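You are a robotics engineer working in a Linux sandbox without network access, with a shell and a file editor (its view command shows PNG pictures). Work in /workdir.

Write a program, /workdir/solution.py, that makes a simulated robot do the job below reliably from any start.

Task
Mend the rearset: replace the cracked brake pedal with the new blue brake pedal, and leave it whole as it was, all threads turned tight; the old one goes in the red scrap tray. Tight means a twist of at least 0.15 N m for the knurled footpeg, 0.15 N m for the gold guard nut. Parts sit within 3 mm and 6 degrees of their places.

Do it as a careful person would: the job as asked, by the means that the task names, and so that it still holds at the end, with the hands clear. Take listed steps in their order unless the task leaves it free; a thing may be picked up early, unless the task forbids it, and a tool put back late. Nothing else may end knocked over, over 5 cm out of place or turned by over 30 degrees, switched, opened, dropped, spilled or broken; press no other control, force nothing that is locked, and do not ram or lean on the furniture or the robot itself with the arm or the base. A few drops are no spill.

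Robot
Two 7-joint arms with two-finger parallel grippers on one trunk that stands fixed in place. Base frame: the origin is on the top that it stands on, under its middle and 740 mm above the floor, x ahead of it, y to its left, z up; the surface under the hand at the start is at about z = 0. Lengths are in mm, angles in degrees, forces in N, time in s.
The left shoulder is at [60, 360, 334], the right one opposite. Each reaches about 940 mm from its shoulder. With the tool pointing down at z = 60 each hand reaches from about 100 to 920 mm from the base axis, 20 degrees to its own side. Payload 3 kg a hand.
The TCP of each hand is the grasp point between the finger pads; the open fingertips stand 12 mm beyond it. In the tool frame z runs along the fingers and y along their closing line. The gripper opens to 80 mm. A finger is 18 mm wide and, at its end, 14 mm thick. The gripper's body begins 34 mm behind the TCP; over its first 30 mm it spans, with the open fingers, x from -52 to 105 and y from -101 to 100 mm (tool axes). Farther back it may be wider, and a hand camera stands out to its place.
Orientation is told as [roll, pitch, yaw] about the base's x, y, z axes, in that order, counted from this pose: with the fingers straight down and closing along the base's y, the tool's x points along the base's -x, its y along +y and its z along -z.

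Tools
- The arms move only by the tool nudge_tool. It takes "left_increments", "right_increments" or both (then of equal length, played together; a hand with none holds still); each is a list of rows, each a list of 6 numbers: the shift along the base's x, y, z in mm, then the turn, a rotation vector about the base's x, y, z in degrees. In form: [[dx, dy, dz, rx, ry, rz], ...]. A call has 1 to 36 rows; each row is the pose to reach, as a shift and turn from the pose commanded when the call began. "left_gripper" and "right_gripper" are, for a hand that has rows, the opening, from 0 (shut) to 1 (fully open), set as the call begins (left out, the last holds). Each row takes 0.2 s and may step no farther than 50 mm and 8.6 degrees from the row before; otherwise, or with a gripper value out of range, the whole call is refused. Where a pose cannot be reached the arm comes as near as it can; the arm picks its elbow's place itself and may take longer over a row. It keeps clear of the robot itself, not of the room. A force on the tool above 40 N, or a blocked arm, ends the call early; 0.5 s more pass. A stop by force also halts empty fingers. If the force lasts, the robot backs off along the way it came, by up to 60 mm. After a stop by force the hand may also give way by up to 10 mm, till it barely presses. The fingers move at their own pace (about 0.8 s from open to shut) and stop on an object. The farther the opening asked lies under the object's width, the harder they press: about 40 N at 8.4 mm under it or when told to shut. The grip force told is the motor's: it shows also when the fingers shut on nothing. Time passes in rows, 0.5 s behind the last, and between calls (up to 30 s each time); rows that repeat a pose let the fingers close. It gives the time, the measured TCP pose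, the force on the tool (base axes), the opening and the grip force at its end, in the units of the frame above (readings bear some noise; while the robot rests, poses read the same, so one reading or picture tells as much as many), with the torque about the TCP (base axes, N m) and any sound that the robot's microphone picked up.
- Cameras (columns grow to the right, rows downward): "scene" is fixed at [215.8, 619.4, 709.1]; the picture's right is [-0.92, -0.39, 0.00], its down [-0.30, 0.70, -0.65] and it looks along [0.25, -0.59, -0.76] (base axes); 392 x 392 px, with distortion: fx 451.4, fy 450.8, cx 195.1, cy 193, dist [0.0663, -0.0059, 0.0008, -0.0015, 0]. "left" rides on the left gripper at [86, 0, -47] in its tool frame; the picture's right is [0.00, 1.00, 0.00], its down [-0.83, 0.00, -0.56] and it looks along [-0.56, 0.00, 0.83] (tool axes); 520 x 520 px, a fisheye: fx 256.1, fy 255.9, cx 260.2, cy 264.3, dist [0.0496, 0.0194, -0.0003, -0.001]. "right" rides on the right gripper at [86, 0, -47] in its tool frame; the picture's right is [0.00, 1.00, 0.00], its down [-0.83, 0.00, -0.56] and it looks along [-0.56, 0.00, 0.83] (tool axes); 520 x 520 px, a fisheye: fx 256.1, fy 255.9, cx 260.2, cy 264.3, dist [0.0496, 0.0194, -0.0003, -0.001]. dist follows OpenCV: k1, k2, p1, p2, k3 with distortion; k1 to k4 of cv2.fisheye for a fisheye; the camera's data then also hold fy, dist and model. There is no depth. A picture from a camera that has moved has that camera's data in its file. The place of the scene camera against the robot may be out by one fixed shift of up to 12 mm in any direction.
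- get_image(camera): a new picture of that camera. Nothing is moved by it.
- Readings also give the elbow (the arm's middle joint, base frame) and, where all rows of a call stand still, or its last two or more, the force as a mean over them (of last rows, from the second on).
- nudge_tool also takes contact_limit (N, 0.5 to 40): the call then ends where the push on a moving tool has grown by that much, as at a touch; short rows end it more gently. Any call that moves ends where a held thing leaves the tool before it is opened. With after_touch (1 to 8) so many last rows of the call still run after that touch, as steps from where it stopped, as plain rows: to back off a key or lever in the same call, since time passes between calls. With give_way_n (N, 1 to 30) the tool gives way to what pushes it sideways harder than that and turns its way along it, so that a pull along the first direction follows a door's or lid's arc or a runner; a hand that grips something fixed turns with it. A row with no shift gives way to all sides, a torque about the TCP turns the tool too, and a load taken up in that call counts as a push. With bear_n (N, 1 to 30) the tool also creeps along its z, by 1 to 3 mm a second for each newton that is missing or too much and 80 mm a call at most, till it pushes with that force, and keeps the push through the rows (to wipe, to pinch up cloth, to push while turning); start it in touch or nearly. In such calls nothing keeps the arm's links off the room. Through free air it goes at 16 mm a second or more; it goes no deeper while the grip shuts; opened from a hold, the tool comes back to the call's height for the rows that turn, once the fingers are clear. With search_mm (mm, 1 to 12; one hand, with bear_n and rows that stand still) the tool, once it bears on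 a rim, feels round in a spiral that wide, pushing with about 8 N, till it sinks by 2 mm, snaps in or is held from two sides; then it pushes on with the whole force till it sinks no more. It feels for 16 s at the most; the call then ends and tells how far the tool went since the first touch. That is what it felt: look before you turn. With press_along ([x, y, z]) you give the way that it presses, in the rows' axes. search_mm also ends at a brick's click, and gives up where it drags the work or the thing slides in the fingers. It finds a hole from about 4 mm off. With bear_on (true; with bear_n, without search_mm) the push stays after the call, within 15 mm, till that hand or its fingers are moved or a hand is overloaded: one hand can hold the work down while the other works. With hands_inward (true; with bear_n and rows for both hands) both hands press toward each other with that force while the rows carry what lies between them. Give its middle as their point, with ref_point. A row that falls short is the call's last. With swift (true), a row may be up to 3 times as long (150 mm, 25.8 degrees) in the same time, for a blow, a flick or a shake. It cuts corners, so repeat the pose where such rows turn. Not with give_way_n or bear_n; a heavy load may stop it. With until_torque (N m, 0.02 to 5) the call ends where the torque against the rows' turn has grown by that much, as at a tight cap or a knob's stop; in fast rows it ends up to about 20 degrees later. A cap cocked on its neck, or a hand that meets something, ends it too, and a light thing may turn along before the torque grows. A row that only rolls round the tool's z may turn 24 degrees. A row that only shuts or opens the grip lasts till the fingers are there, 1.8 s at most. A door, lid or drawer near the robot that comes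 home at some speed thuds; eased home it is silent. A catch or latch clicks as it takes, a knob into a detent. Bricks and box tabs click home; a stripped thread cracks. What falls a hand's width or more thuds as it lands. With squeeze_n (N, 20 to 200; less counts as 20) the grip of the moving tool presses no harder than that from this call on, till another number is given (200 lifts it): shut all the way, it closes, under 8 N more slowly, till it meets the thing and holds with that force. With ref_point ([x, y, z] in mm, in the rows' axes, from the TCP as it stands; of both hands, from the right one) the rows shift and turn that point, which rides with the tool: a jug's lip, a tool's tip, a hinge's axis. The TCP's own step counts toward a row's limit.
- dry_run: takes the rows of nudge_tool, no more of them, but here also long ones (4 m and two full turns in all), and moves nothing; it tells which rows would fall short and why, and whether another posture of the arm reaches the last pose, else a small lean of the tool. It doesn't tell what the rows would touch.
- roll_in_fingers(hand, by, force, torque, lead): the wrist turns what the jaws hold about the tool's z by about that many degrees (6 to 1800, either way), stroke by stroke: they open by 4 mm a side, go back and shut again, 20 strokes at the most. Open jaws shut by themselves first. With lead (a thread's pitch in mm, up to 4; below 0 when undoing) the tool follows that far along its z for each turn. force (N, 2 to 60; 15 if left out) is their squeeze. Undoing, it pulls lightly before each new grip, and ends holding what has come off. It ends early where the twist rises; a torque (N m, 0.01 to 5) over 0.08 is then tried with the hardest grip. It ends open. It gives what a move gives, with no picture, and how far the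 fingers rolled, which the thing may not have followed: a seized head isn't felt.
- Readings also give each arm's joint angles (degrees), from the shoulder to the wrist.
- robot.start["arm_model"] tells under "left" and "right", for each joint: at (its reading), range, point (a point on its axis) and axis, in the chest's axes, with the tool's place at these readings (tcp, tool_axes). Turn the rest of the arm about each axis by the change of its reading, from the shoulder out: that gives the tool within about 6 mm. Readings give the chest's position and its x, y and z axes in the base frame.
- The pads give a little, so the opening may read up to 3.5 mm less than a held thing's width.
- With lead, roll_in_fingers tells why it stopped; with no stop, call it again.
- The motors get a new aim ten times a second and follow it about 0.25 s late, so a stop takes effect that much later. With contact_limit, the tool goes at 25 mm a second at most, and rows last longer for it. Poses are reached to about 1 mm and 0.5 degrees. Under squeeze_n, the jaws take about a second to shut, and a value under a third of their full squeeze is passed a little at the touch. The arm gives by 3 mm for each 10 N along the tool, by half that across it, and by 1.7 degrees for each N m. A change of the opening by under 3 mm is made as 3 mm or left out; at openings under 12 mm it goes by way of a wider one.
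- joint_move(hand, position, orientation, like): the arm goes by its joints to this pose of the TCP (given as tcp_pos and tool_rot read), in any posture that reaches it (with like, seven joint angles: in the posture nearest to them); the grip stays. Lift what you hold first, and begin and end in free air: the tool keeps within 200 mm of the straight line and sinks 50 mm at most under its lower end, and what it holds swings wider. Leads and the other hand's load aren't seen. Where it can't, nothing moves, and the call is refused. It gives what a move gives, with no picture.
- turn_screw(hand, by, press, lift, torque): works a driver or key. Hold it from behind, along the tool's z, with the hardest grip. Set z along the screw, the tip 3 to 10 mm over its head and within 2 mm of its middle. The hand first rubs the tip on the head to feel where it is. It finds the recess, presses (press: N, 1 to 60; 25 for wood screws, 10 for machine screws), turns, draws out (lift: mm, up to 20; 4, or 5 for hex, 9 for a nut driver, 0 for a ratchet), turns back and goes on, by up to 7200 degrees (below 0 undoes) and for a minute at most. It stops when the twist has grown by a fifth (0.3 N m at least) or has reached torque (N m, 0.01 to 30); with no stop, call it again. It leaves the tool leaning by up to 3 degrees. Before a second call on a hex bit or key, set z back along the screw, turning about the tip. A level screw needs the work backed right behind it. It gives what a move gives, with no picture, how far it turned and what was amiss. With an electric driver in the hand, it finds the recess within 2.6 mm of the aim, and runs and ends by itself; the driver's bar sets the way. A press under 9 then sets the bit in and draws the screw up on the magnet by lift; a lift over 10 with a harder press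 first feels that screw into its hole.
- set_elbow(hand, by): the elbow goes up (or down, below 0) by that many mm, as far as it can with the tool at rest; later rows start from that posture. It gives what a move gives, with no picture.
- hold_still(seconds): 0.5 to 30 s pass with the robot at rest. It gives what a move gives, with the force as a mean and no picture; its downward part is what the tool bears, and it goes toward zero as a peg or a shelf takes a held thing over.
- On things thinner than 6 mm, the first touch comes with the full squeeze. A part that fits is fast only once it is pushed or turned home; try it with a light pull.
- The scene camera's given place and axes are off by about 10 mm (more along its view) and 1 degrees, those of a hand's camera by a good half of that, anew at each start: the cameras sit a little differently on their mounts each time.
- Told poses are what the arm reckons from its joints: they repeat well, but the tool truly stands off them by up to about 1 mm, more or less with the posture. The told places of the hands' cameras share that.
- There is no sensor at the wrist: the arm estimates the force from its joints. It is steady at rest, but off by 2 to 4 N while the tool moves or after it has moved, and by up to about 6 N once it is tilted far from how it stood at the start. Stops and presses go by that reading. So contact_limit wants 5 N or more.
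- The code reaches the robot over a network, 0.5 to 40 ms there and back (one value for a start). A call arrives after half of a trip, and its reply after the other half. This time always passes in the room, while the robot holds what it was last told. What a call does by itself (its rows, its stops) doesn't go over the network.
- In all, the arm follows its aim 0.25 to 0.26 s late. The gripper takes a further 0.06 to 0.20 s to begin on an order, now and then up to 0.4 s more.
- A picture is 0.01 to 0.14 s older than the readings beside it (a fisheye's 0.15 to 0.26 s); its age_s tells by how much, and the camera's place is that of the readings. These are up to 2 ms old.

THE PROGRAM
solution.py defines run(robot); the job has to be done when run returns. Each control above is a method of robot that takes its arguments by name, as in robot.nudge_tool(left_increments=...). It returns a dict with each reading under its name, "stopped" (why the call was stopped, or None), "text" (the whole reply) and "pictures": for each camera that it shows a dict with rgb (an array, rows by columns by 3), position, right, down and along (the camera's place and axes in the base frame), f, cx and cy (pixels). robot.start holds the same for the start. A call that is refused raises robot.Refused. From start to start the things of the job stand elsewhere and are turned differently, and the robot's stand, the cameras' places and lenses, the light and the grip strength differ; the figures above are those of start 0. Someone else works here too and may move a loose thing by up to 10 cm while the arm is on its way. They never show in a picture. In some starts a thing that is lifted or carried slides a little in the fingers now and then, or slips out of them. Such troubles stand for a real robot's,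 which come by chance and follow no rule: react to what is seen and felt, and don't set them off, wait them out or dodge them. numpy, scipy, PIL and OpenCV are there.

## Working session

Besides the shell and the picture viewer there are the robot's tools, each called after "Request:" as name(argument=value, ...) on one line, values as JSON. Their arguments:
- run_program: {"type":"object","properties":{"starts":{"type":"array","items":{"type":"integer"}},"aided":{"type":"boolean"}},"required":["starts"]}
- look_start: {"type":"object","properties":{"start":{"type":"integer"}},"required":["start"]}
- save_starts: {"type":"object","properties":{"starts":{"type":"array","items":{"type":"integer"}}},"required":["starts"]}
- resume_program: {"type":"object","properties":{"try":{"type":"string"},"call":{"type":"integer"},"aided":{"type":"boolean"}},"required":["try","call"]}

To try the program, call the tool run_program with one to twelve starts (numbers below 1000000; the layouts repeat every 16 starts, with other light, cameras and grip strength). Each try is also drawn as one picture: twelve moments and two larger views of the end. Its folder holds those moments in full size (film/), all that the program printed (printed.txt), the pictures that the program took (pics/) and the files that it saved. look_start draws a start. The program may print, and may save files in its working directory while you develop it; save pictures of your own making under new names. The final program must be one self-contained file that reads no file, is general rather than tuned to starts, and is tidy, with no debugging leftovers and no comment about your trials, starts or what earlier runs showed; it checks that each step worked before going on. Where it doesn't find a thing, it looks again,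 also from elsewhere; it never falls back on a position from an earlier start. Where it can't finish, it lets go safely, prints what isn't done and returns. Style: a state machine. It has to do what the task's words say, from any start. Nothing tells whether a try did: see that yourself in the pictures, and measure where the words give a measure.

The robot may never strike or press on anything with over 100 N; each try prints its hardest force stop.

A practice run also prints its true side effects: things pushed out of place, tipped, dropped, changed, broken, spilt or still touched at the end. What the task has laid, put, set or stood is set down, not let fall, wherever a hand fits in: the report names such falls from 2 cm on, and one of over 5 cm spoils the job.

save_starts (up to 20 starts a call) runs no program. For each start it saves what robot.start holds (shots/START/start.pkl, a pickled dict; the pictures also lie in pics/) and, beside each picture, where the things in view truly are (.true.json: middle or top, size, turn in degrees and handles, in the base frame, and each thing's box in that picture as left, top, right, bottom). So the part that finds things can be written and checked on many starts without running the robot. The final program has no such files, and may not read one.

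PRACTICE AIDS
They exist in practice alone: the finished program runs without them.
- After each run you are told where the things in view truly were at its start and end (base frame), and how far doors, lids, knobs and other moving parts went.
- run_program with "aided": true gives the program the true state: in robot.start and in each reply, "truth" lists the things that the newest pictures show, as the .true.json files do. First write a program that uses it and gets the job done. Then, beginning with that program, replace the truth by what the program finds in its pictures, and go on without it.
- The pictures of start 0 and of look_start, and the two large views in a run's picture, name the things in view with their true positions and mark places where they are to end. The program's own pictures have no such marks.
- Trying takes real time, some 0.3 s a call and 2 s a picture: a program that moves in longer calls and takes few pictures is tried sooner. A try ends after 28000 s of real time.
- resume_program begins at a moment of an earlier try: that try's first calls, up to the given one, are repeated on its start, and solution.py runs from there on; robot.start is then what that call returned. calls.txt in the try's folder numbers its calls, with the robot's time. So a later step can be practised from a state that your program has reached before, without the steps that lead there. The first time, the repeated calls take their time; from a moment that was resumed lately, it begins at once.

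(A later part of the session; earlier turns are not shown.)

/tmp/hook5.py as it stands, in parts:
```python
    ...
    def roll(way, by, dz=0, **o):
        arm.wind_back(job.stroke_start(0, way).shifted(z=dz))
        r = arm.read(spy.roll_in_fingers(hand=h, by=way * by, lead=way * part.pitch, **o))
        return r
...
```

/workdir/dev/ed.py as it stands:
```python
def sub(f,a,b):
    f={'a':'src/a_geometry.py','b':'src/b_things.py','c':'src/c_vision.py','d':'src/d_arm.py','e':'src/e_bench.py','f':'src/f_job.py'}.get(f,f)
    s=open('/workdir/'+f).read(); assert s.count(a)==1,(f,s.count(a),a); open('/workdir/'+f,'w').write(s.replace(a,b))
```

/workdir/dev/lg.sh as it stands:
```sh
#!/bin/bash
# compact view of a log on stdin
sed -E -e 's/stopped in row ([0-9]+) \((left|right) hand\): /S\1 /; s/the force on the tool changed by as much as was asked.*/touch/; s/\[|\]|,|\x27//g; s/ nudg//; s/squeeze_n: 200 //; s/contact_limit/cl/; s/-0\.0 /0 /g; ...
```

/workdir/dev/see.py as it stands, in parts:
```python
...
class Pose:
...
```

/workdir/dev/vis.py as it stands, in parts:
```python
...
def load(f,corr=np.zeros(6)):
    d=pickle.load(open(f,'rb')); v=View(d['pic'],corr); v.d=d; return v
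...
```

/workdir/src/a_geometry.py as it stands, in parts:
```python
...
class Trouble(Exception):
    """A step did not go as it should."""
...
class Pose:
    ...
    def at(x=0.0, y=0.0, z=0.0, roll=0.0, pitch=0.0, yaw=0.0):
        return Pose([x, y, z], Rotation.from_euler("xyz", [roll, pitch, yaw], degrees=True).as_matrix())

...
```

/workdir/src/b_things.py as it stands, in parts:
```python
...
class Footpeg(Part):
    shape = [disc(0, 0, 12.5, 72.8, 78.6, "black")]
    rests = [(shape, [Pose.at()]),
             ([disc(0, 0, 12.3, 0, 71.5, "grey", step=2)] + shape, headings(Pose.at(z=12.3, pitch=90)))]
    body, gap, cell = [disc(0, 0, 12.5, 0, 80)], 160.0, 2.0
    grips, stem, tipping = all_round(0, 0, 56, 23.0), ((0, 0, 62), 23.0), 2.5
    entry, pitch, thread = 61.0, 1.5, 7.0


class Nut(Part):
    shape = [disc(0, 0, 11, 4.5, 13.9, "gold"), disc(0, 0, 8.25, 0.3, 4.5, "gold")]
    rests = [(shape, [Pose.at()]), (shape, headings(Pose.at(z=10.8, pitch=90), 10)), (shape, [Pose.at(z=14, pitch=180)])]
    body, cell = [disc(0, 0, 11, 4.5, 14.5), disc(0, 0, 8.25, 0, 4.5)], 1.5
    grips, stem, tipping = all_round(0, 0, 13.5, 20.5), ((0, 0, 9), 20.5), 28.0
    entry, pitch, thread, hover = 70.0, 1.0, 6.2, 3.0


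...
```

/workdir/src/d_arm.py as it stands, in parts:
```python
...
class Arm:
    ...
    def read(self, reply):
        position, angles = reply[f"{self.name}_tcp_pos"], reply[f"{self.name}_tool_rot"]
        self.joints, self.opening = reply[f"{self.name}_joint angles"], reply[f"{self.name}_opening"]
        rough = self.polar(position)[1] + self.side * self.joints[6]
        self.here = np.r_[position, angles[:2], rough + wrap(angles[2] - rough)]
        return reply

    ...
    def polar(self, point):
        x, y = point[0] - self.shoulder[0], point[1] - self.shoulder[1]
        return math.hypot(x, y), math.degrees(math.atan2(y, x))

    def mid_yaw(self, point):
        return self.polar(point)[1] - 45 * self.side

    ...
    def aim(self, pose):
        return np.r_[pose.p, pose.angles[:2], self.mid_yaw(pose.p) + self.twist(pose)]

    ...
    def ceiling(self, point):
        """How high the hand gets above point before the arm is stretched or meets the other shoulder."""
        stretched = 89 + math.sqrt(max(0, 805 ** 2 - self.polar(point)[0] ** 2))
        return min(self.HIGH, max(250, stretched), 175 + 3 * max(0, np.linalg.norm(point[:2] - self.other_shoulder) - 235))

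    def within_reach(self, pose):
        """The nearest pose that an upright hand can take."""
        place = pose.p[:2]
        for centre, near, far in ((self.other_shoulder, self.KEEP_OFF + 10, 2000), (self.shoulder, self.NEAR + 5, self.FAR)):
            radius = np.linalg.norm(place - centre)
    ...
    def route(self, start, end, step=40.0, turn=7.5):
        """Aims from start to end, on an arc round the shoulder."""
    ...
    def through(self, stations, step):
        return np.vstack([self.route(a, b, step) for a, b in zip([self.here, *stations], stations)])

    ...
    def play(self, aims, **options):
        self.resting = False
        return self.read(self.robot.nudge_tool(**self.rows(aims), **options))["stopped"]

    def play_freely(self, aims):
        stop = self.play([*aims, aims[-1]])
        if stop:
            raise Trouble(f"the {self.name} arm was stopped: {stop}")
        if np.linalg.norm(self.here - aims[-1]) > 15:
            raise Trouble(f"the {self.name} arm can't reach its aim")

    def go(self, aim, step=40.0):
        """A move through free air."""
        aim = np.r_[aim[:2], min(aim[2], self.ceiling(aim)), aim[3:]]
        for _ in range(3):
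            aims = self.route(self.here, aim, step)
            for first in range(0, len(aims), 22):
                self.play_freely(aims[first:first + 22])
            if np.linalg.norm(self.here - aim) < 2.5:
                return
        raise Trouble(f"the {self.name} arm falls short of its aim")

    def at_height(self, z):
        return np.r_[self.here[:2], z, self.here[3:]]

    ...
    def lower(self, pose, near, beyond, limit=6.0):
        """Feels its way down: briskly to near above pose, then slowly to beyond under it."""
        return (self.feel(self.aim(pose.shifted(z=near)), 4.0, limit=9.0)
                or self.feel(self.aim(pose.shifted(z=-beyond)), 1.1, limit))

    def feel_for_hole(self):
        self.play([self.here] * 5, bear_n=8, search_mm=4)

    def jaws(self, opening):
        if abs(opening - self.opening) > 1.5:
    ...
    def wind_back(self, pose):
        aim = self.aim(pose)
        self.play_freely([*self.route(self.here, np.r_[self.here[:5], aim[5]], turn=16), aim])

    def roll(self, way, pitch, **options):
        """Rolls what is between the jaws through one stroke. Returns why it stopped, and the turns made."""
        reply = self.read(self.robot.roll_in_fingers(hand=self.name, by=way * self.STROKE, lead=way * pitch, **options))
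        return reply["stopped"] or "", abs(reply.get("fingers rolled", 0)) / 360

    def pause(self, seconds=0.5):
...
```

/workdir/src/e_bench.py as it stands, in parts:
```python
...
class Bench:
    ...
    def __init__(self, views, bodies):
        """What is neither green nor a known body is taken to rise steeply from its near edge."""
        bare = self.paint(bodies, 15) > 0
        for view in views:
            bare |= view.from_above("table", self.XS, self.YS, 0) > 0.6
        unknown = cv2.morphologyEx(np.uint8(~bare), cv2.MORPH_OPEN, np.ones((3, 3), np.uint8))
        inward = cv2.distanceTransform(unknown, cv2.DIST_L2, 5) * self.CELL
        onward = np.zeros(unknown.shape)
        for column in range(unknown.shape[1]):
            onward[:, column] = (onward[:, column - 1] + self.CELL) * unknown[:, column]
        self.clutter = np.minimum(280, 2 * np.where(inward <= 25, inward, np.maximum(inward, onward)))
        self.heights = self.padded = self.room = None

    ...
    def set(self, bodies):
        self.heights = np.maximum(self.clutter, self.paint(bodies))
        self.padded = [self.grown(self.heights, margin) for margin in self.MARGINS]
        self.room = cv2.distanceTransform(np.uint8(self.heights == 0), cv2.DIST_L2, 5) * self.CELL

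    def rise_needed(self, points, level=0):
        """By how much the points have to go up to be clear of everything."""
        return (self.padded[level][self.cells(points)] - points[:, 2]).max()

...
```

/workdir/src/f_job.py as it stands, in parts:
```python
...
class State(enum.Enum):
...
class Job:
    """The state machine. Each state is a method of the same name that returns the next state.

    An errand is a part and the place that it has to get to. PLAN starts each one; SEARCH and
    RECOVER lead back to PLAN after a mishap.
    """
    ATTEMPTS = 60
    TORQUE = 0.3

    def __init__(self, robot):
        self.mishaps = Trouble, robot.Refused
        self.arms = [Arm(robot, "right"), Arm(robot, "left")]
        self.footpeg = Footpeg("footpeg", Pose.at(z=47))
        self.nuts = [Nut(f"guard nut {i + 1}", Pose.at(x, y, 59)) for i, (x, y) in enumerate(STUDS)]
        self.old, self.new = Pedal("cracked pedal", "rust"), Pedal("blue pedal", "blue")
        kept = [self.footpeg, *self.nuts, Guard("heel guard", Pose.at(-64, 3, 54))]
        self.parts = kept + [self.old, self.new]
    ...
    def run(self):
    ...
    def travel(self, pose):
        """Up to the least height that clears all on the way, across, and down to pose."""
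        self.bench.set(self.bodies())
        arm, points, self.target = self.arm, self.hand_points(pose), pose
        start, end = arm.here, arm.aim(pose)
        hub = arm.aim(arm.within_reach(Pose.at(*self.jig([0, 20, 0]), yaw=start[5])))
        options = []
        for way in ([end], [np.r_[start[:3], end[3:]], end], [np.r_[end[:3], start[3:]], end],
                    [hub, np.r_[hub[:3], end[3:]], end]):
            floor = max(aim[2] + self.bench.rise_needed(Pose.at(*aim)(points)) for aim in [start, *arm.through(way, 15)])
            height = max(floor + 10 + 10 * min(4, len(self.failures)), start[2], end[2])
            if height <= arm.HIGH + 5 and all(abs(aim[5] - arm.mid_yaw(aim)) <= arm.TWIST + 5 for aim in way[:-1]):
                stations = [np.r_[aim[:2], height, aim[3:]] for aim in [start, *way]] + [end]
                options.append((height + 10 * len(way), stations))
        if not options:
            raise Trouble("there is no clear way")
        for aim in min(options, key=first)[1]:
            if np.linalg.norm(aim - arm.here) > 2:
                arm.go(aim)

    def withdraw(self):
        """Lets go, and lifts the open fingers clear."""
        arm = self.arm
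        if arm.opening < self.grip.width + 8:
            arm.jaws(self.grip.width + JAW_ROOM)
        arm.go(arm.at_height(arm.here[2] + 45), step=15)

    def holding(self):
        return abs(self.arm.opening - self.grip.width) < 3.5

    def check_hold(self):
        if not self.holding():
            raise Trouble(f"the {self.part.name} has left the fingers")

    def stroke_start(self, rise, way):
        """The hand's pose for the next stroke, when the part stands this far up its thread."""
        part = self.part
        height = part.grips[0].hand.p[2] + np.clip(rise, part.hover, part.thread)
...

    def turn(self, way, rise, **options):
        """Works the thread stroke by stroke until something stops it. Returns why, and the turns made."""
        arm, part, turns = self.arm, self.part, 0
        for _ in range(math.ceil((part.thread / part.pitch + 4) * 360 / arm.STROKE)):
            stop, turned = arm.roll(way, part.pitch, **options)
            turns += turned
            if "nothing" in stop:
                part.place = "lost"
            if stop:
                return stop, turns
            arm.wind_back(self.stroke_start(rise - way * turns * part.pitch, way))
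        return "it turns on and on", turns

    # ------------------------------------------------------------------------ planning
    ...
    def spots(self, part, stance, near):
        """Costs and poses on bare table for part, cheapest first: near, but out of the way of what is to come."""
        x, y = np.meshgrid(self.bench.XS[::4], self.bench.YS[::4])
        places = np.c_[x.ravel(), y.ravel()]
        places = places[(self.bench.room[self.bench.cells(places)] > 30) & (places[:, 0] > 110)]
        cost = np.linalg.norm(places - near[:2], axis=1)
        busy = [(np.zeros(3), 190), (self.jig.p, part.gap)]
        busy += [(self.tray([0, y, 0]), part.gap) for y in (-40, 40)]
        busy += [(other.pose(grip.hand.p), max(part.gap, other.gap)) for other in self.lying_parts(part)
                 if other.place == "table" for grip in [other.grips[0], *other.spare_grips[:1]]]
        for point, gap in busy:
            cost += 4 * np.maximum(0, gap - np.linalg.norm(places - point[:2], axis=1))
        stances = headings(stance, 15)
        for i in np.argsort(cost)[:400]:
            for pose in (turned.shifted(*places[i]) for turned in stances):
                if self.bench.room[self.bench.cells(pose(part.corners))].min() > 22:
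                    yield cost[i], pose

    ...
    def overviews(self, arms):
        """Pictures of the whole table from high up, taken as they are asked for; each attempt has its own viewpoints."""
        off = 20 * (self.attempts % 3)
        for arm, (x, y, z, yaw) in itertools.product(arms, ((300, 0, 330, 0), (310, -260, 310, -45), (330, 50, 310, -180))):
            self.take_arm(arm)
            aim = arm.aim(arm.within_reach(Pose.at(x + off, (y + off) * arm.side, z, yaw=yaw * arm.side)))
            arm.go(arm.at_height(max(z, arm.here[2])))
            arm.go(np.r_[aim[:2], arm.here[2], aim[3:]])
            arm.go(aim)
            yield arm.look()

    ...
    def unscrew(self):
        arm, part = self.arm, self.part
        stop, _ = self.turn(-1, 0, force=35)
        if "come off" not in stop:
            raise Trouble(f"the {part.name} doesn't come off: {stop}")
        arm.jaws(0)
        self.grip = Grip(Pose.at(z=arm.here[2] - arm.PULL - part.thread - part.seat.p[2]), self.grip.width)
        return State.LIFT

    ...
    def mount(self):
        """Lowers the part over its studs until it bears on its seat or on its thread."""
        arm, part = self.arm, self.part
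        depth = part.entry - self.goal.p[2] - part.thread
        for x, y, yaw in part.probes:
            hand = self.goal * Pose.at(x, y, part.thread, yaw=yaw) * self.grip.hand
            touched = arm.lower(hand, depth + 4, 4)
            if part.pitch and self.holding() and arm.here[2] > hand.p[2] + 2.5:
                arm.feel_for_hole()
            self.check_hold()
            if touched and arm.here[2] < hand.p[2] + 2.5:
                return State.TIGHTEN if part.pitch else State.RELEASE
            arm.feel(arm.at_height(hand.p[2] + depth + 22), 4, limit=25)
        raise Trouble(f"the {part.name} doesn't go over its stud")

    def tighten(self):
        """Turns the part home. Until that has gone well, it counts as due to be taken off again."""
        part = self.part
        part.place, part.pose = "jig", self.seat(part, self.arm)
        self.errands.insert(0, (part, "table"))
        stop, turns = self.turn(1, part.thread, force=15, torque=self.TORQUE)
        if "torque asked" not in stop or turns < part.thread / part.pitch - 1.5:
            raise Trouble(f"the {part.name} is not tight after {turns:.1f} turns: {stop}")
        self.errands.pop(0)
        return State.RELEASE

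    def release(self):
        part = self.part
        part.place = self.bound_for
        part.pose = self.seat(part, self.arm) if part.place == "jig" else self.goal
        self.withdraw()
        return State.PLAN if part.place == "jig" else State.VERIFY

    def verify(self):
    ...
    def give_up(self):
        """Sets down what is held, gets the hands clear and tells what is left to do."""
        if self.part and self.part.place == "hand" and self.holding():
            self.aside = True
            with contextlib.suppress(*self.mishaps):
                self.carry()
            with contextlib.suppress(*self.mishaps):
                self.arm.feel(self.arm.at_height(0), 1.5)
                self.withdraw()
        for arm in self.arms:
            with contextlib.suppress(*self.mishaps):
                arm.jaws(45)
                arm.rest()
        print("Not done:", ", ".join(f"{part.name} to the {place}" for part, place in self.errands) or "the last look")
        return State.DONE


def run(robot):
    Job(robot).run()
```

```bash
cd /workdir && grep -h "search_mm" runs/01[3-7]_*/log.txt | sed -E 's/j \[[^]]*\]//; s/.*-> //' | dev/lg.sh 400 | head -12; echo; n=$(grep -n "jaws shut to 0" runs/016_start5/log.txt | cut -d: -f1); sed -n "$((n-30)),$((n+3))p" runs/016_start5/log.txt | sed -E 's/j \[[^]]*\]//' | dev/lg.sh 170
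```

```text
302.7 26.3 78.6 0 0.2 -99.2 F -0.6 0.3 2.1 op 21.1 S5 it sank and bears again or is held from two sides; the commanded pose is now the measured one {the left tool went since the first touch: -2.4 1.1 -4.9}
302.6 26 78.5 0.1 0.2 -98.9 F 0.9 -1.4 0.9 op 21.1 S5 it sank and bears again or is held from two sides; the commanded pose is now the measured one {the left tool went since the first touch: 0.1 4.6 -4.9}
302.8 26.2 78.8 0.1 -0.4 -99 F -0.8 -1.2 0.1 op 21.1 S5 it sank and bears again or is held from two sides; the commanded pose is now the measured one {the left tool went since the first touch: 1.3 -0.2 -3.5}
282.6 56.5 81.9 -0.1 0.4 -142.8 F 0.7 1 0.3 op 19.6 S5 it sank and bears again or is held from two sides; the commanded pose is now the measured one {the right tool went since the first touc: 0 0 -0.1}
282.6 56.6 82.1 0 0.1 -142.8 F 1 2.1 1 op 19.6 S5 it sank and bears again or is held from two sides; the commanded pose is now the measured one {the right tool went since the first touc: 0 0 -0.1}
283 106.5 83 -0.1 0.7 -140.6 F 0.2 1.3 0.3 op 19.6 S5 it sank and bears again or is held from two sides; the commanded pose is now the measured one {the right tool went since the first touc: 0 -0.1 -0.1}
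283.4 106.9 82.8 -0.1 0.4 -140.6 F 1.1 1 0 op 19.6 S5 it sank and bears again or is held from two sides; the commanded pose is now the measured one {the right tool went since the first touc: 0 0 -0.1}
291.4 76.1 78.5 0.1 -0.2 -142.8 F 0.9 0.9 0.2 op 20.9 S5 it sank and bears again or is held from two sides; the commanded pose is now the measured one {the right tool went since the first touc: -0.2 -0.4 -3.3}
275.1 45.5 78.3 0 0 -144 F -0.7 -0.5 1.1 op 19.8 S5 it sank and bears again or is held from two sides; the commanded pose is now the measured one {the right tool went since the first touc: 0.3 -0.9 -3.7}
274.8 45.3 79.3 0.1 -0.1 -143.1 F 0.7 0.6 0.6 op 19.8 S5 it sank and bears again or is held from two sides; the commanded pose is now the measured one {the right tool went since the first touc: -0.4 -0.7 -3.5}
275.1 45.2 78.2 0.1 -0.6 9.3 F 0.1 1.6 0.7 op 19.8 S5 it sank and bears again or is held from two sides; the commanded pose is now the measured one {the left tool went since the first touch: 0 0 -0.1}
274.1 44.9 81 0 0.3 -142.9 F 1.4 -0.8 1.5 op 19.5 S5 it sank and bears again or is held from two sides; the commanded pose is now the measured one {the right tool went since the first touc: -1.3 -0.9 -4.2}

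 T nut 380 -171 8 -37 tilt 0 0 15 inhand -0.2 -0.8 -50.6 -67.2
VERIFY guard nut 2 t=1821
 600 1822 R 3x0 0 61.4 0 0 0 -> 379.9 -169.9 120.2 -0.4 0.2 30.2 F 0.2 -1 -0.6 op 38.7 
 601 1824 R 3x39 22.5 -0.2 0.4 0 0 -> 418.7 -147.4 119.7 0.3 -0.1 30 F -1 -0.6 0.5 op 38.7 
 602 1825 R 2x0.2 0 -39.7 -0.3 -0.1 0.2 -> 418.6 -147.6 80 -0.3 -0.2 30.1 F -0.6 -1.6 0.1 op 38.7 
 604 PIC right
 = right guard nut 2 table pose 379.84 -170.17 0 0 0 30 grip 0 0 13.6 0 0 0 goal 380 -170 0 0 0 30 table cpu 0.1
 T nut 360 -91 8 98 tilt 0 0 15 inhand -22.7 78.8 -71.6 67.9
 T nut 380 -171 8 -37 tilt 0 0 15 inhand -45.6 -0.4 -71.9 -67.1
PLAN guard nut 2 t=1826
 605 1828 R 6x0 0 169.9 0 0 0 -> 418.4 -147.2 250.8 -0.4 0 30.2 F -0.5 -1.3 0.6 op 38.7 
 606 1829 R 6x0 0 179.2 0.3 0.2 0 -> 418.5 -147.9 429.3 0.2 0 30.2 F 0.5 -1.7 -0.1 op 38.7 
 607 1833 R 14x11.5 -472.1 0.7 -0.2 0 -65.2 -> 430.2 -620.5 430.6 0 0 -35 F 0.7 -0.8 -0.6 op 38.7 
 = left guard nut 2 table pose 379.84 -170.17 0 0 0 30 grip 0 0 13.5 0 0 -30 goal 380 -170 0 0 0 30 table cpu 0
SIGHT guard nut 2 t=1833
 609 1838 L 23x90.6 -667.1 0 -0.1 0.2 -29.4 -> 519.2 -47.2 429.6 0.4 -0.2 5.4 F -0.8 1.4 0.5 op 80.1 
 610 1839 L 5x-94.4 -123 0.1 -0.4 0.2 -5.4 -> 424.7 -170.1 429.2 -0.1 0.1 0 F 0.2 1.1 -0.7 op 80.1 
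 611 1842 L 10x0.1 -0.1 -349.2 0.1 -0.1 0 -> 425.4 -170.2 79.7 -0.1 0.2 0 F -1 1.3 0.7 op 80.1 
 613 PIC left
 = left guard nut 2 table pose 379.93 -170.54 0 0 0 30 grip 0 0 13.5 0 0 -30 goal 380 -170 0 0 0 30 table cpu 0.1
 T nut 360 -91 8 98 tilt 0 0 15 inhand -65.1 79.3 -72. 98
 T nut 380 -171 8 -37 tilt 0 0 15 inhand -45.1 -0.7 -72.1 -37
GRASP guard nut 2 t=1843
 614 1844 L 1x0 0 0 0 0 0 {gripper: 0.48} -> 425.5 -170.1 79.8 -0.1 0.2 0 F -0.9 1.2 0.7 op 38.2 
 616 1846 L 3x0 0 50.4 0 0 0 -> 425.6 -169.9 130.9 -0.1 0.2 0 F -1.3 3.2 -1.4 op 38.2 
 617 1847 L 3x-45.7 -0.6 -0.7 0.1 -0.2 0 -> 379.4 -170.7 129.6 -0.2 0 0 F -0.5 1 0.4 op 38.2 
 618 1848 L 3x0.5 0.2 -76.1 0.2 0 0 -> 379.6 -170.8 53.4 0.2 -0.3 0.1 F -0.6 2.9 0.1 op 38.2 
 619 1850 L 8x0.3 0.3 -31.9 -0.2 0.3 -0.1 {cl: 9} -> 380.3 -170.3 22.3 -0.1 0.2 0 F -1.2 0.5 -0.5 op 38.2 
 620 1852 L 9x-0.4 -0.2 -8.8 0.1 -0.2 0 {cl: 9} -> 380.5 -170.2 13.5 -0.1 0.2 0 F 0.3 2.6 -2.3 op 38.2 
 621 1853 L 1x0 0 0 0 0 0 {gripper: 0} -> 380.5 -170.2 13.5 -0.1 0.2 0 F 0.2 2.6 -2.4 op 0 
TROUBLE the jaws shut to 0 mm on the guard nut 2
 T nut 360 -91 8 98 tilt 0 0 15 inhand -20.5 79.2 -5.4 98
 T nut 308 -128 8 -40 tilt 0 0 15 inhand -72.5 42.2 -5.7 -40
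RECOVER guard nut 2 t=1853
```

```bash
cd /workdir && cat runs/016_start9/printed.txt | sort | uniq -c | sort -rn | cut -c1-200; n=$(grep -n "^GRASP blue" runs/016_start9/log.txt | head -1| cut -d: -f1); sed -n "$((n-3)),$((n+62))p" runs/016_start9/log.txt | grep -E "^[A-Z]|  T |  = |gripper" | sed -E 's/j \[[^]]*\]//' | dev/lg.sh 170; grep -m3 -B3 -E "stops so far" runs/016_start9/log.txt | head -5 | dev/lg.sh 420
```

```text
     11 tighten: the guard nut 1 is not tight after 10.4 turns: it turns on and on
      4 tighten: the guard nut 2 is not tight after 10.4 turns: it turns on and on
      2 mount: the blue pedal doesn't go over its stud
      1 unscrew: the footpeg doesn't come off: the force on the tool passed its limit at 43 N (the readings are from after the stop); the commanded pose is now the measured one
      1 sim 7618 real 11928 calls 1937
      1 mount: the guard nut 2 doesn't go over its stud
      1 Not done: guard nut 1 to the table, guard nut 1 to the jig, footpeg to the jig
 = left blue pedal table pose 243.52 -364.32 0 0 0 71.07 grip 123 -7.7 36 0 0 90 aside goal 322.93 77.74 4 0 0 168.12 tray cpu 0.2
 T blue 258 -330 23 71 tilt 0 0 46 inhand -38.4 86.2 -79. -90.1
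GRASP blue pedal t=756
 275 758 L 1x0 0 0 0 0 0 {gripper: 0.41} -> 249.6 -235.6 101.4 0.3 0.1 161.1 F -0.7 1 2.2 op 33 {stops so far: 1 the hardest at 43 N}
 281 765 L 1x0 0 0 0 0 0 {gripper: 0} -> 290.6 -250.2 36.5 -0.2 0.2 161 F -1.4 -1.3 3.2 op 15 {stops so far: 1 the hardest at 43 N}
 = left blue pedal table pose 243.52 -364.32 0 0 0 71.07 grip 123 -7.7 36.7 0.2 0 89.93 aside goal 322.93 77.74 4 0 0 168.12 tray cpu 0
 T blue 259 -329 23 71 tilt 0 0 46 inhand 4.3 84.8 -13.2 -90
LIFT blue pedal t=765
 T blue 258 -328 35 71 tilt 0 12 58 inhand 5.2 84.5 -13.1 -90
CARRY blue pedal t=766
 = left blue pedal hand pose 243.52 -364.32 0 0 0 71.07 grip 123 -7.7 36.7 0.2 0 89.93 aside goal 620 10 0 0 0 165 table cpu 0.3
 T blue 581 20 56 163 tilt 1 32 80 inhand 7.9 83.5 -13.4 -92
LAY blue pedal t=777
 T blue 582 20 24 163 tilt 1 0 48 inhand 7.9 83.5 -13.2 -92
RELEASE blue pedal t=781
 290 782 L 1x0 0 0 0 0 0 {gripper: 0.41} -> 503.2 49.2 36.6 0.4 0.3 -105 F -0.5 0.2 1.9 op 33 {stops so far: 1 the hardest at 43 N}
 T blue 582 20 23 163 tilt 0 0 46 inhand 9. 82.8 -59.1 -92
VERIFY blue pedal t=783
 = left blue pedal table pose 618.5 6.13 0 0 0 163.12 grip 123 -7.7 36.7 0.2 0 89.93 aside goal 620 10 0 0 0 165 table cpu 0.2
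 T blue 582 20 23 163 tilt 0 0 46 inhand -44.9 -38.7 -77.1 -92
PLAN blue pedal t=787
 = left blue pedal table pose 618.5 6.13 0 0 0 163.12 grip 0 0 14 0 0 -8 goal 620 10 0 0 0 165 table cpu 0
SIGHT blue pedal t=787
 = left blue pedal table pose 618.49 5.48 0 0 0 162.9 grip 0 0 14 0 0 -8 goal 620 10 0 0 0 165 table cpu 0.2
 T blue 582 20 23 163 tilt 0 0 46 inhand -5.7 2.9 -77.6 7.9
GRASP blue pedal t=792
 301 793 L 1x0 0 0 0 0 0 {gripper: 0.59} -> 578 24.9 100.6 -0.1 0 155.1 F 1.5 -2.7 1.4 op 47 {stops so far: 1 the hardest at 43 N}
 307 800 L 1x0 0 0 0 0 0 {gripper: 0} -> 618.3 4.9 14.2 -0.2 0 154.9 F -1 0.7 3.5 op 29.1 {stops so far: 1 the hardest at 43 N}
 = left blue pedal table pose 618.49 5.48 0 0 0 162.9 grip 0 0 14.3 -0.2 -0.1 -8 goal 620 10 0 0 0 165 table cpu 0
 T blue 582 20 23 163 tilt 0 0 46 inhand 39.3 1.7 8.8 8.1
LIFT blue pedal t=800
 T blue 580 10 23 179 tilt 0 0 47 inhand 36.8 12.2 -2.6 24.1
CARRY blue pedal t=802
 = left blue pedal hand pose 618.49 5.48 0 0 0 162.9 grip 0 0 14.3 -0.2 -0.1 -8 goal 177.74 -132.63 31 0 0 -101.85 jig cpu 0
 T blue 175 -171 81 -86 tilt 0 58 105 inhand 37. 10.9 -2.8 23.6
MOUNT blue pedal t=809
 97 227 L 16x1 0 0 0 -0.2 139.7 -> 177.8 -133.1 109.3 -0.3 -0.1 128.1 F -0.1 -1 1.4 op 35.7 j 25 25 49 134 -35 34 -131 
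 98 256 L roll {by: -220 lead: -1.5 force: 35} -> 177.2 -132.8 110.3 0.2 0.1 -47 F -2 2.4 1.6 op 36.3 j 56 17 20 136 -12 29 38 {fingers rolled: -220 strokes: 5}
 99 260 L 14x0.5 0.2 -0.3 -0.1 -0.3 175.4 -> 177.2 -132.5 109.5 0.1 0 128.4 F -1.6 0.8 1.2 op 36.3 j 22 26 52 134 -38 35 -129 
 100 275 L roll {by: -220 lead: -1.5 force: 35} -> 157.8 -128.1 110.5 0 0.5 -11 F -5.7 4.3 -0.6 op 0 j 61 15 17 138 -8 28 73 the force on the tool passed its limit at 43 N (the readings are from after the stop); the commanded pose is now the measured one {stops so far: 1 the hardest at 43 N fingers rolled: -176 strokes: 3}
TROUBLE the footpeg doesnt come off: the force on the tool passed its limit at 43 N (the readings are from after the stop); the commanded pose is now the measured one
```

```bash
cd /workdir && n=$(grep -n "^UNSCREW footpeg" runs/016_start9/log.txt | head -1| cut -d: -f1); sed -n "$((n)),$((n+50))p" runs/016_start9/log.txt | grep -E "^[A-Z]|  T |roll" | sed -E "s/'stops so far': [^}]*43 N'//" | dev/lg.sh 210;  n=$(grep -n "^UNSCREW footpeg" runs/017_start9/log.txt | head -1| cut -d: -f1); sed -n "$((n)),$((n+22))p" runs/017_start9/log.txt | grep -E "^[A-Z]|  T |roll" | dev/lg.sh 210; grep -E "^ *100[^0-9]" runs/016_start9/calls.txt | cut -c1-600
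```

```text
UNSCREW footpeg t=112
 84 131 L roll {by: -220 lead: -1.5 force: 35} -> 177 -132.7 103.4 0.1 0.2 -12.4 F -0.4 0.7 2 op 35.6 j 84 17 -7 136 5 28 61 {fingers rolled: -220 strokes: 3}
 86 146 L roll {by: -220 lead: -1.5 force: 35} -> 176.5 -132.5 105.2 0.2 -0.1 -11.4 F -0.5 0.6 0.7 op 35.6 j 80 16 -3 136 1 28 64 {fingers rolled: -220 strokes: 2}
 88 161 L roll {by: -220 lead: -1.5 force: 35} -> 176.2 -132.6 105.4 0 -0.2 -11.1 F 0 0.8 0.6 op 36 j 75 16 2 136 -1 28 67 {fingers rolled: -220 strokes: 2}
 90 176 L roll {by: -220 lead: -1.5 force: 35} -> 176.6 -132.6 106.7 0.1 0 -11.6 F 0.2 0.8 -0.8 op 35.7 j 71 16 6 136 -3 28 67 {fingers rolled: -220 strokes: 2}
 92 191 L roll {by: -220 lead: -1.5 force: 35} -> 177.4 -132.8 107.8 -0.1 0.1 -11.4 F -1 1 0.5 op 35.6 j 68 16 8 136 -5 28 68 {fingers rolled: -220 strokes: 2}
 94 207 L roll {by: -220 lead: -1.5 force: 35} -> 177 -132.7 108.7 -0.1 -0.1 -11.5 F -0.7 0.9 0.8 op 36 j 66 16 10 136 -6 28 70 {fingers rolled: -220 strokes: 2}
 96 223 L roll {by: -220 lead: -1.5 force: 35} -> 176.7 -132.6 109.4 0.1 0.1 -11.3 F -0.9 -0.4 1.6 op 35.7 j 64 16 12 136 -7 28 70 {fingers rolled: -220 strokes: 2}
 98 256 L roll {by: -220 lead: -1.5 force: 35} -> 177.2 -132.8 110.3 0.2 0.1 -47 F -2 2.4 1.6 op 36.3 j 56 17 20 136 -12 29 38 {fingers rolled: -220 strokes: 5}
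 100 275 L roll {by: -220 lead: -1.5 force: 35} -> 157.8 -128.1 110.5 0 0.5 -11 F -5.7 4.3 -0.6 op 0 j 61 15 17 138 -8 28 73 the force on the tool passed its limit at 43 N (the readings are from after the stop)
TROUBLE the footpeg doesnt come off: the force on the tool passed its limit at 43 N (the readings are from after the stop); the commanded pose is now the measured one
 T footpeg 176 -133 93 -27 tilt 0 53 133 inhand 19. -1.3 -17.3 -16
RECOVER footpeg t=275
 T footpeg 176 -133 93 -24 tilt 0 53 133 inhand 19.5 -1.5 -62.8 -12.7
PLAN footpeg t=278
SIGHT footpeg t=278
 T footpeg 176 -133 93 -24 tilt 0 53 133 inhand 19.5 -1.5 -62.8 -12.7
GRASP footpeg t=278
 T footpeg 176 -133 93 -25 tilt 0 53 133 inhand 1. 0.8 -10.1 -153.4
UNSCREW footpeg t=294
 115 303 L roll {by: -220 lead: -1.5 force: 35} -> 177 -131.9 108.8 -0.4 0.1 -11.5 F -0.5 0.8 -2.2 op 23 j 75 16 2 137 0 28 65 it has come off its thread and is still held { fingers rolled: -220 strokes: 2}
 T footpeg 177 -132 99 -165 tilt 1 59 139 inhand 0.1 0.1 -10.4 -153.5
LIFT footpeg t=304
UNSCREW footpeg t=250
 91 269 L roll {by: -220 lead: -1.5 force: 35} -> 176.5 -132.5 104.5 0.1 0.1 -12.4 F -0.4 1.5 0.2 op 35.4 j 68 16 8 136 -5 28 68 {fingers rolled: -220 strokes: 3}
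 93 284 L roll {by: -220 lead: -1.5 force: 35} -> 176.8 -132.8 104.5 0 -0.1 -11.6 F -1.4 0.3 0.7 op 35.8 j 67 16 9 136 -6 28 69 {fingers rolled: -220 strokes: 2}
 95 299 L roll {by: -220 lead: -1.5 force: 35} -> 176.7 -132.6 106 -0.1 0.1 -11.7 F -1.3 -0.7 -0.8 op 35.8 j 65 16 11 136 -7 28 70 {fingers rolled: -220 strokes: 2}
 97 314 L roll {by: -220 lead: -1.5 force: 35} -> 176.7 -132.6 107.1 0 -0.1 -11.3 F -1.6 0.2 1 op 35.1 j 63 16 12 136 -8 28 71 {fingers rolled: -220 strokes: 2}
 99 330 L roll {by: -220 lead: -1.5 force: 35} -> 177.2 -132.8 107.4 -0.1 -0.1 -11.4 F -1.6 1.3 1.1 op 35.8 j 62 16 14 136 -8 28 71 {fingers rolled: -220 strokes: 2}
 101 345 L roll {by: -220 lead: -1.5 force: 35} -> 176.6 -132.5 108.7 -0.1 0 -11.8 F -1.4 -0.3 -1.8 op 35.8 j 60 16 16 136 -9 28 71 {fingers rolled: -220 strokes: 2}
 103 358 L roll {by: -220 lead: -1.5 force: 35} -> 177.4 -132.1 113.8 -0.1 0.2 -11.1 F 0.3 1.3 -2.8 op 22.3 j 59 16 17 136 -9 29 72 it has come off its thread and is still held {fingers rolled: -220 strokes: 2}
 T footpeg 177 -132 98 4 tilt 0 58 138 inhand -0.4 0. -16.3 15.1
LIFT footpeg t=359
 T footpeg 177 -132 114 4 tilt 0 74 154 inhand -0.1 0.3 -16.1 15.1
CARRY footpeg t=361
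100 275.0 s roll_in_fingers
```

```bash
cd /workdir && grep -c "^SEARCH" runs/016_*/log.txt | tr '\n' ' '; python3 - <<'EOF'
import pickle,glob,numpy as np
for f in sorted(glob.glob('/workdir/runs/01[467]_*/meta.pkl')):
    try: M=pickle.load(open(f,'rb'))
    except Exception as e: continue
    first={}; out=set()
    for m in M:
        for t in m.get('truth') or []:
            if 'centre' not in t: continue
            if any(k in t['name'] for k in('tray','awning','leaflet')):
                c=first.setdefault(t['name'],t['centre'])
                if np.linalg.norm(np.subtract(c,t['centre']))>3: out.add((t['name'],tuple(c),tuple(t['centre'])))
        for n,(p,place) in m.get('poses',{}).items():
            if place=='table' and p:
                key={"footpeg": "footpeg", "heel guard": "heel", "cracked pedal": "cracked", "blue pedal": "blue"}.get(n,'nut')
                d=[np.linalg.norm(np.subtract(t['centre'][:2],p[:2])) for t in m['truth'] or [] if key in t['name'] and 'centre' in t]
                if len(d)==(2 if key=='nut' else 1) and abs(min(d)-{'heel':27,'blue':39,'cracked':39}.get(key,0))>8: out.add((n,round(min(d))))
    if out: print(f.split('/')[-2],out)
EOF
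```

```text
runs/016_start1/log.txt:0 runs/016_start12/log.txt:0 runs/016_start14/log.txt:0 runs/016_start15/log.txt:0 runs/016_start2/log.txt:0 runs/016_start26/log.txt:0 runs/016_start3/log.txt:0 runs/016_start4/log.txt:0 runs/016_start5/log.txt:3 runs/016_start7/log.txt:0 runs/016_start8/log.txt:0 runs/016_start9/log.txt:0 014_start11 {('footpeg', 66), ('guard nut 2', 11), ('guard nut 1', 14)}
014_start15 {('guard nut 2', 11), ('footpeg', 11), ('guard nut 1', 13), ('heel guard', 84)}
014_start16 {('guard nut 2', 142), ('guard nut 2', 10), ('cracked pedal', 29), ('rearset leaflet', (573.0, -127.0, 133.0), (580.0, -128.0, 133.0)), ('footpeg', 40), ('guard nut 1', 8)}
014_start17 {('guard nut 2', 11), ('guard nut 2', 116), ('footpeg', 76)}
014_start18 {('footpeg', 11)}
014_start21 {('guard nut 1', 10), ('footpeg', 53)}
014_start24 {('guard nut 1', 43), ('rearset leaflet', (615.0, -43.0, 133.0), (620.0, -40.0, 133.0)), ('footpeg', 61), ('guard nut 2', 13), ('cracked pedal', 28)}
014_start26 {('footpeg', 122)}
014_start4 {('guard nut 1', 75)}
014_start7 {('footpeg', 11), ('guard nut 1', 50), ('guard nut 1', 13), ('footpeg', 9)}
016_start14 {('rearset leaflet', (552.0, -76.0, 133.0), (556.0, -76.0, 133.0))}
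016_start3 {('rearset leaflet', (548.0, 3.0, 133.0), (550.0, -1.0, 133.0))}
016_start9 {('rearset leaflet', (503.0, -305.0, 133.0), (511.0, -303.0, 133.0))}
```

```bash
cd /workdir && python3 - <<'EOF'
import pickle,glob,numpy as np
for r in ['016_start14','016_start3','016_start9','014_start16','014_start24','017_start9']:
    M=pickle.load(open(f'/workdir/runs/{r}/meta.pkl','rb')); prev=None
    for m in M:
        for t in m.get('truth') or []:
            if 'leaflet' in t['name']:
                k=(t['centre'],t['yaw'],t['size'],t.get('tilt'))
                if prev is None or k!=prev[0]: print(r,'prev n',prev and prev[1],'n',m['n'],m['state'],m['part'],k)
                prev=(k,m['n'])
EOF
```

```text
016_start14 prev n None n 10 survey None ([552.0, -76.0, 133.0], -90.0, [420.0, 193.0, 265.0], 0)
016_start14 prev n 197 n 221 verify heel guard ([556.0, -76.0, 133.0], -91.0, [420.0, 193.0, 265.0], 0)
016_start3 prev n None n 10 survey None ([548.0, 3.0, 133.0], -87.0, [420.0, 193.0, 265.0], 0)
016_start3 prev n 203 n 233 verify heel guard ([550.0, -1.0, 133.0], -88.0, [420.0, 193.0, 265.0], 0)
016_start9 prev n None n 10 survey None ([503.0, -305.0, 133.0], -98.0, [420.0, 193.0, 265.0], 0)
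016_start9 prev n 274 n 296 verify blue pedal ([511.0, -303.0, 133.0], -100.0, [420.0, 193.0, 265.0], 0)
014_start16 prev n None n 9 survey None ([573.0, -127.0, 133.0], -107.0, [420.0, 193.0, 265.0], 0)
014_start16 prev n 365 n 382 drop cracked pedal ([580.0, -128.0, 133.0], -110.0, [420.0, 193.0, 265.0], 0)
014_start24 prev n None n 9 survey None ([615.0, -43.0, 133.0], -84.0, [420.0, 193.0, 265.0], 0)
014_start24 prev n 344 n 376 drop cracked pedal ([620.0, -40.0, 133.0], -86.0, [420.0, 193.0, 265.0], 0)
017_start9 prev n None n 9 survey None ([503.0, -305.0, 133.0], -98.0, [420.0, 193.0, 265.0], 0)
```

View /workdir/runs/018_start3/pics/000_scene.png

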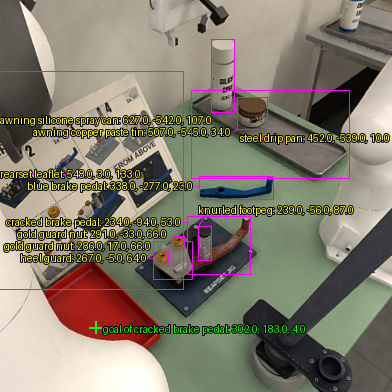

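```bash
cd /workdir && cat > /tmp/e1.py <<'EOF'
exec(open('dev/ed.py').read())
sub('e','''        """What is neither green nor a known body is taken to rise steeply from its near edge."""
''','''        """What is neither green nor a known body is taken to rise steeply from its near edge.

        Large things are drawn wider than they seem, as their sides may overhang the table or mirror it.
        """
''')
sub('e','''        self.clutter = np.minimum(280, 2 * np.where(inward <= 25, inward, np.maximum(inward, onward)))
''','''        large = cv2.dilate(np.maximum(inward, onward) * (inward > 25), np.ones((25, 1), np.uint8))
        self.clutter = np.minimum(280, 2 * np.maximum(inward, large))
''')
sub('d','''        stretched = 89 + math.sqrt(max(0, 805 ** 2 - self.polar(point)[0] ** 2))
        return min(self.HIGH, max(250, stretched), 175 + 3 * max(0, np.linalg.norm(point[:2] - self.other_shoulder) - 235))
''','''        stretched = 89 + math.sqrt(max(0, 805 ** 2 - self.polar(point)[0] ** 2))
        apart = np.linalg.norm(point[:2] - self.other_shoulder)
        return min(self.HIGH, max(250, stretched), 180 + 8 * max(0, apart - 255))

    def capped(self, aim):
        return np.r_[aim[:2], min(aim[2], self.ceiling(aim)), aim[3:]]
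''')
sub('d','''        aim = np.r_[aim[:2], min(aim[2], self.ceiling(aim)), aim[3:]]
        for _ in range(3):
            aims = self.route(self.here, aim, step)
            for first in range(0, len(aims), 22):
                self.play_freely(aims[first:first + 22])
            if np.linalg.norm(self.here - aim) < 2.5:
                return
        raise Trouble(f"the {self.name} arm falls short of its aim")
''','''        for _ in range(3):
            aims = self.through([self.capped(each) for each in self.route(start, aim, step)], step + 1)
            for row in range(0, len(aims), 22):
                self.play_freely(aims[row:row + 22])
            if np.linalg.norm(self.here - aims[-1]) < 2.5:
                return
            start = self.here
        raise Trouble(f"the {self.name} arm falls short of its aim")
''')
EOF
grep -n "\.go(" src/*.py
```

```text
src/d_arm.py:165:            self.go(self.at_height(self.HIGH))
src/d_arm.py:166:            self.go(self.aim(Pose.at(430, 620 * self.side, self.HIGH, yaw=35 * self.side)))
src/f_job.py:98:                arm.go(aim)
src/f_job.py:105:        arm.go(arm.at_height(arm.here[2] + 45), step=15)
src/f_job.py:229:            arm.go(arm.at_height(max(z, arm.here[2])))
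src/f_job.py:230:            arm.go(np.r_[aim[:2], arm.here[2], aim[3:]])
src/f_job.py:231:            arm.go(aim)
src/f_job.py:305:            arm.go(arm.at_height(arm.HIGH))
```

```bash
cd /workdir && cat > /tmp/e1.py <<'EOF'
exec(open('dev/ed.py').read())
sub('e','''        """What is neither green nor a known body is taken to rise steeply from its near edge."""
''','''        """What is neither green nor a known body is taken to rise steeply from its near edge.

        Large things are drawn wider than they seem, as their sides may overhang the table or mirror it.
        """
''')
sub('e','''        self.clutter = np.minimum(280, 2 * np.where(inward <= 25, inward, np.maximum(inward, onward)))
''','''        large = cv2.dilate(np.maximum(inward, onward) * (inward > 25), np.ones((25, 1), np.uint8))
        self.clutter = np.minimum(280, 2 * np.maximum(inward, large))
''')
sub('d','''        return min(self.HIGH, max(250, stretched), 175 + 3 * max(0, np.linalg.norm(point[:2] - self.other_shoulder) - 235))
''','''        apart = np.linalg.norm(point[:2] - self.other_shoulder)
        return min(self.HIGH, max(250, stretched), 180 + 4 * max(0, apart - 270))

    def capped(self, aim):
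        return np.r_[aim[:2], min(aim[2], self.ceiling(aim)), aim[3:]]
''')
sub('d','''        """A move through free air."""
        aim = np.r_[aim[:2], min(aim[2], self.ceiling(aim)), aim[3:]]
        for _ in range(3):
            aims = self.route(self.here, aim, step)
            for first in range(0, len(aims), 22):
                self.play_freely(aims[first:first + 22])
            if np.linalg.norm(self.here - aim) < 2.5:
''','''        """A level or upright move through free air, kept under the arm's ceiling."""
        for _ in range(3):
            level = self.route(self.at_height(aim[2]), aim, step)
            aims = self.through([self.capped(each) for each in level], step + 2)
            for row in range(0, len(aims), 22):
                self.play_freely(aims[row:row + 22])
            if np.linalg.norm(self.here - aims[-1]) < 2.5:
''')
sub('d','''    def feel_for_hole(self):
        self.play([self.here] * 5, bear_n=8, search_mm=4)
''','''    def feel_for_hole(self):
        """Circles with a light push. Tells whether what is held now sits over a stud."""
        return "held from two sides" in (self.play([self.here] * 5, bear_n=8, search_mm=4) or "")
''')
sub('d','''    def roll(self, way, pitch, **options):
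        """Rolls what is between the jaws through one stroke. Returns why it stopped, and the turns made."""
        reply = self.read(self.robot.roll_in_fingers(hand=self.name, by=way * self.STROKE, lead=way * pitch, **options))
        return reply["stopped"] or "", abs(reply.get("fingers rolled", 0)) / 360
''','''    def roll(self, angle, pitch, **options):
        """Rolls what is between the jaws through one stroke. Returns why it stopped, and the turns made."""
        reply = self.read(self.robot.roll_in_fingers(hand=self.name, by=angle, force=35,
                                                     lead=math.copysign(pitch, angle), **options))
        return reply["stopped"] or "", abs(reply.get("fingers rolled", 0)) / 360
''')
sub('f','''            floor = max(aim[2] + self.bench.rise_needed(Pose.at(*aim)(points)) for aim in [start, *arm.through(way, 15)])
            height = max(floor + 10 + 10 * min(4, len(self.failures)), start[2], end[2])
            if height <= arm.HIGH + 5 and all(abs(aim[5] - arm.mid_yaw(aim)) <= arm.TWIST + 5 for aim in way[:-1]):
''','''            aims = [start, *arm.through(way, 15)]
            floors = [aim[2] + self.bench.rise_needed(Pose.at(*aim)(points)) for aim in aims]
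            height = max(max(floors) + 10 + 10 * min(4, len(self.failures)), start[2], end[2])
            if (all(floor < arm.ceiling(aim) for floor, aim in zip(floors, aims))
                    and all(abs(aim[5] - arm.mid_yaw(aim)) <= arm.TWIST + 5 for aim in way[:-1])):
''')
sub('f','(310, -260, 310, -45)','(345, -245, 310, -45)')
sub('f','''(places[:, 0] > 110)]''','''(places[:, 0] > 150)]''')
sub('f','''        busy = [(np.zeros(3), 190), (self.jig.p, part.gap)]
''','''        busy = [(np.zeros(2), 230), (self.jig.p, part.gap), *((arm.shoulder, 300) for arm in self.arms)]
''')
sub('f','''    TORQUE = 0.3
''','')
sub('f','''    def turn(self, way, rise, **options):
        """Works the thread stroke by stroke until something stops it. Returns why, and the turns made."""
        arm, part, turns = self.arm, self.part, 0
        for _ in range(math.ceil((part.thread / part.pitch + 4) * 360 / arm.STROKE)):
            stop, turned = arm.roll(way, part.pitch, **options)
            turns += turned
            if "nothing" in stop:
                part.place = "lost"
            if stop:
                return stop, turns
            arm.wind_back(self.stroke_start(rise - way * turns * part.pitch, way))
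        return "it turns on and on", turns
''','''    def turn(self, way, rise, most, **options):
        """Works the thread stroke by stroke, for so many turns at most. Returns what stopped it, and the turns made."""
        arm, part, turns = self.arm, self.part, 0
        for stroke in range(math.ceil(most * 360 / arm.STROKE)):
            if stroke or not self.holding():
                arm.wind_back(self.stroke_start(rise - way * turns * part.pitch, way))
            stop, turned = arm.roll(way * min(arm.STROKE, most * 360), part.pitch, **options)
            turns += turned
            if "nothing" in stop:
                part.place = "lost"
            if stop:
                return stop, turns
        return "", turns
''')
sub('f','''        stop, _ = self.turn(-1, 0, force=35)
        if "come off" not in stop:
            raise Trouble(f"the {part.name} doesn't come off: {stop}")
''','''        stop, turns = self.turn(-1, 0, part.thread / part.pitch + 4)
        if "come off" not in stop:
            raise Trouble(f"the {part.name} is not off after {turns:.1f} turns. {stop}")
''')
sub('f','''        """Turns the part home. Until that has gone well, it counts as due to be taken off again."""
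        part = self.part
''','''        """Turns the part home; where the fingers only slip round it there, they back it off and take a new run.

        Until that has gone well, the part counts as due to be taken off again.
        """
        part = self.part
''')
sub('f','''        stop, turns = self.turn(1, part.thread, force=15, torque=self.TORQUE)
        if "torque asked" not in stop or turns < part.thread / part.pitch - 1.5:
            raise Trouble(f"the {part.name} is not tight after {turns:.1f} turns: {stop}")
''','''        stop, turns = self.turn(1, part.thread, part.thread / part.pitch + 1, torque=part.torque)
        for torque in (part.torque, part.torque - 0.02, part.torque - 0.04):
            stop = stop or self.turn(-1, 0, 0.35)[0] or self.turn(1, 0, 1, torque=torque)[0]
        if "torque asked" not in stop or turns < part.thread / part.pitch - 1.5:
            raise Trouble(f"the {part.name} is not tight after {turns:.1f} turns. {stop}")
''')
sub('b','''    entry, pitch, thread = 61.0, 1.5, 7.0
''','''    entry, pitch, thread, torque = 61.0, 1.5, 7.0, 0.3
''')
sub('b','''    entry, pitch, thread, hover = 70.0, 1.0, 6.2, 3.0
''','''    entry, pitch, thread, torque, hover = 70.0, 1.0, 6.2, 0.25, 3.0
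''')
sub('f','''        """Lowers the part over its studs until it bears on its seat or on its thread."""
''','''        """Lowers the part over its studs until it bears on its seat or on its thread.

        It may have slid down in the fingers, so a short thread's stud is also felt for sideways.
        """
''')
sub('f','''            touched = arm.lower(hand, depth + 4, 4)
            if part.pitch and self.holding() and arm.here[2] > hand.p[2] + 2.5:
                arm.feel_for_hole()
            self.check_hold()
            if touched and arm.here[2] < hand.p[2] + 2.5:
''','''            borne = arm.lower(hand, depth + 4, 4)
            if borne and self.holding() and arm.here[2] > hand.p[2] + 2.5:
                borne = arm.feel_for_hole()
            self.check_hold()
            if borne and arm.here[2] < hand.p[2] + 7:
''')
sub('f','''        self.withdraw()
        return State.SEARCH if part.place == "astray" else State.PLAN
''','''        with contextlib.suppress(*self.mishaps):
            self.withdraw()
        return State.SEARCH if part.place == "astray" else State.PLAN
''')
EOF
python3 /tmp/e1.py && sed -n '/    def mount/,/doesn.t go over/p' src/f_job.py; grep -h -o "it [a-z ,']*; the commanded" runs/0*/log.txt | sort | uniq -c
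```

```text
    def mount(self):
        """Lowers the part over its studs until it bears on its seat or on its thread.

        It may have slid down in the fingers, so a short thread's stud is also felt for sideways.
        """
        arm, part = self.arm, self.part
        depth = part.entry - self.goal.p[2] - part.thread
        for x, y, yaw in part.probes:
            hand = self.goal * Pose.at(x, y, part.thread, yaw=yaw) * self.grip.hand
            borne = arm.lower(hand, depth + 4, 4)
            if borne and self.holding() and arm.here[2] > hand.p[2] + 2.5:
                borne = arm.feel_for_hole()
            self.check_hold()
            if borne and arm.here[2] < hand.p[2] + 7:
                return State.TIGHTEN if part.pitch else State.RELEASE
            arm.feel(arm.at_height(hand.p[2] + depth + 22), 4, limit=25)
        raise Trouble(f"the {part.name} doesn't go over its stud")
     24 it sank and bears again, or is held from two sides; the commanded
```

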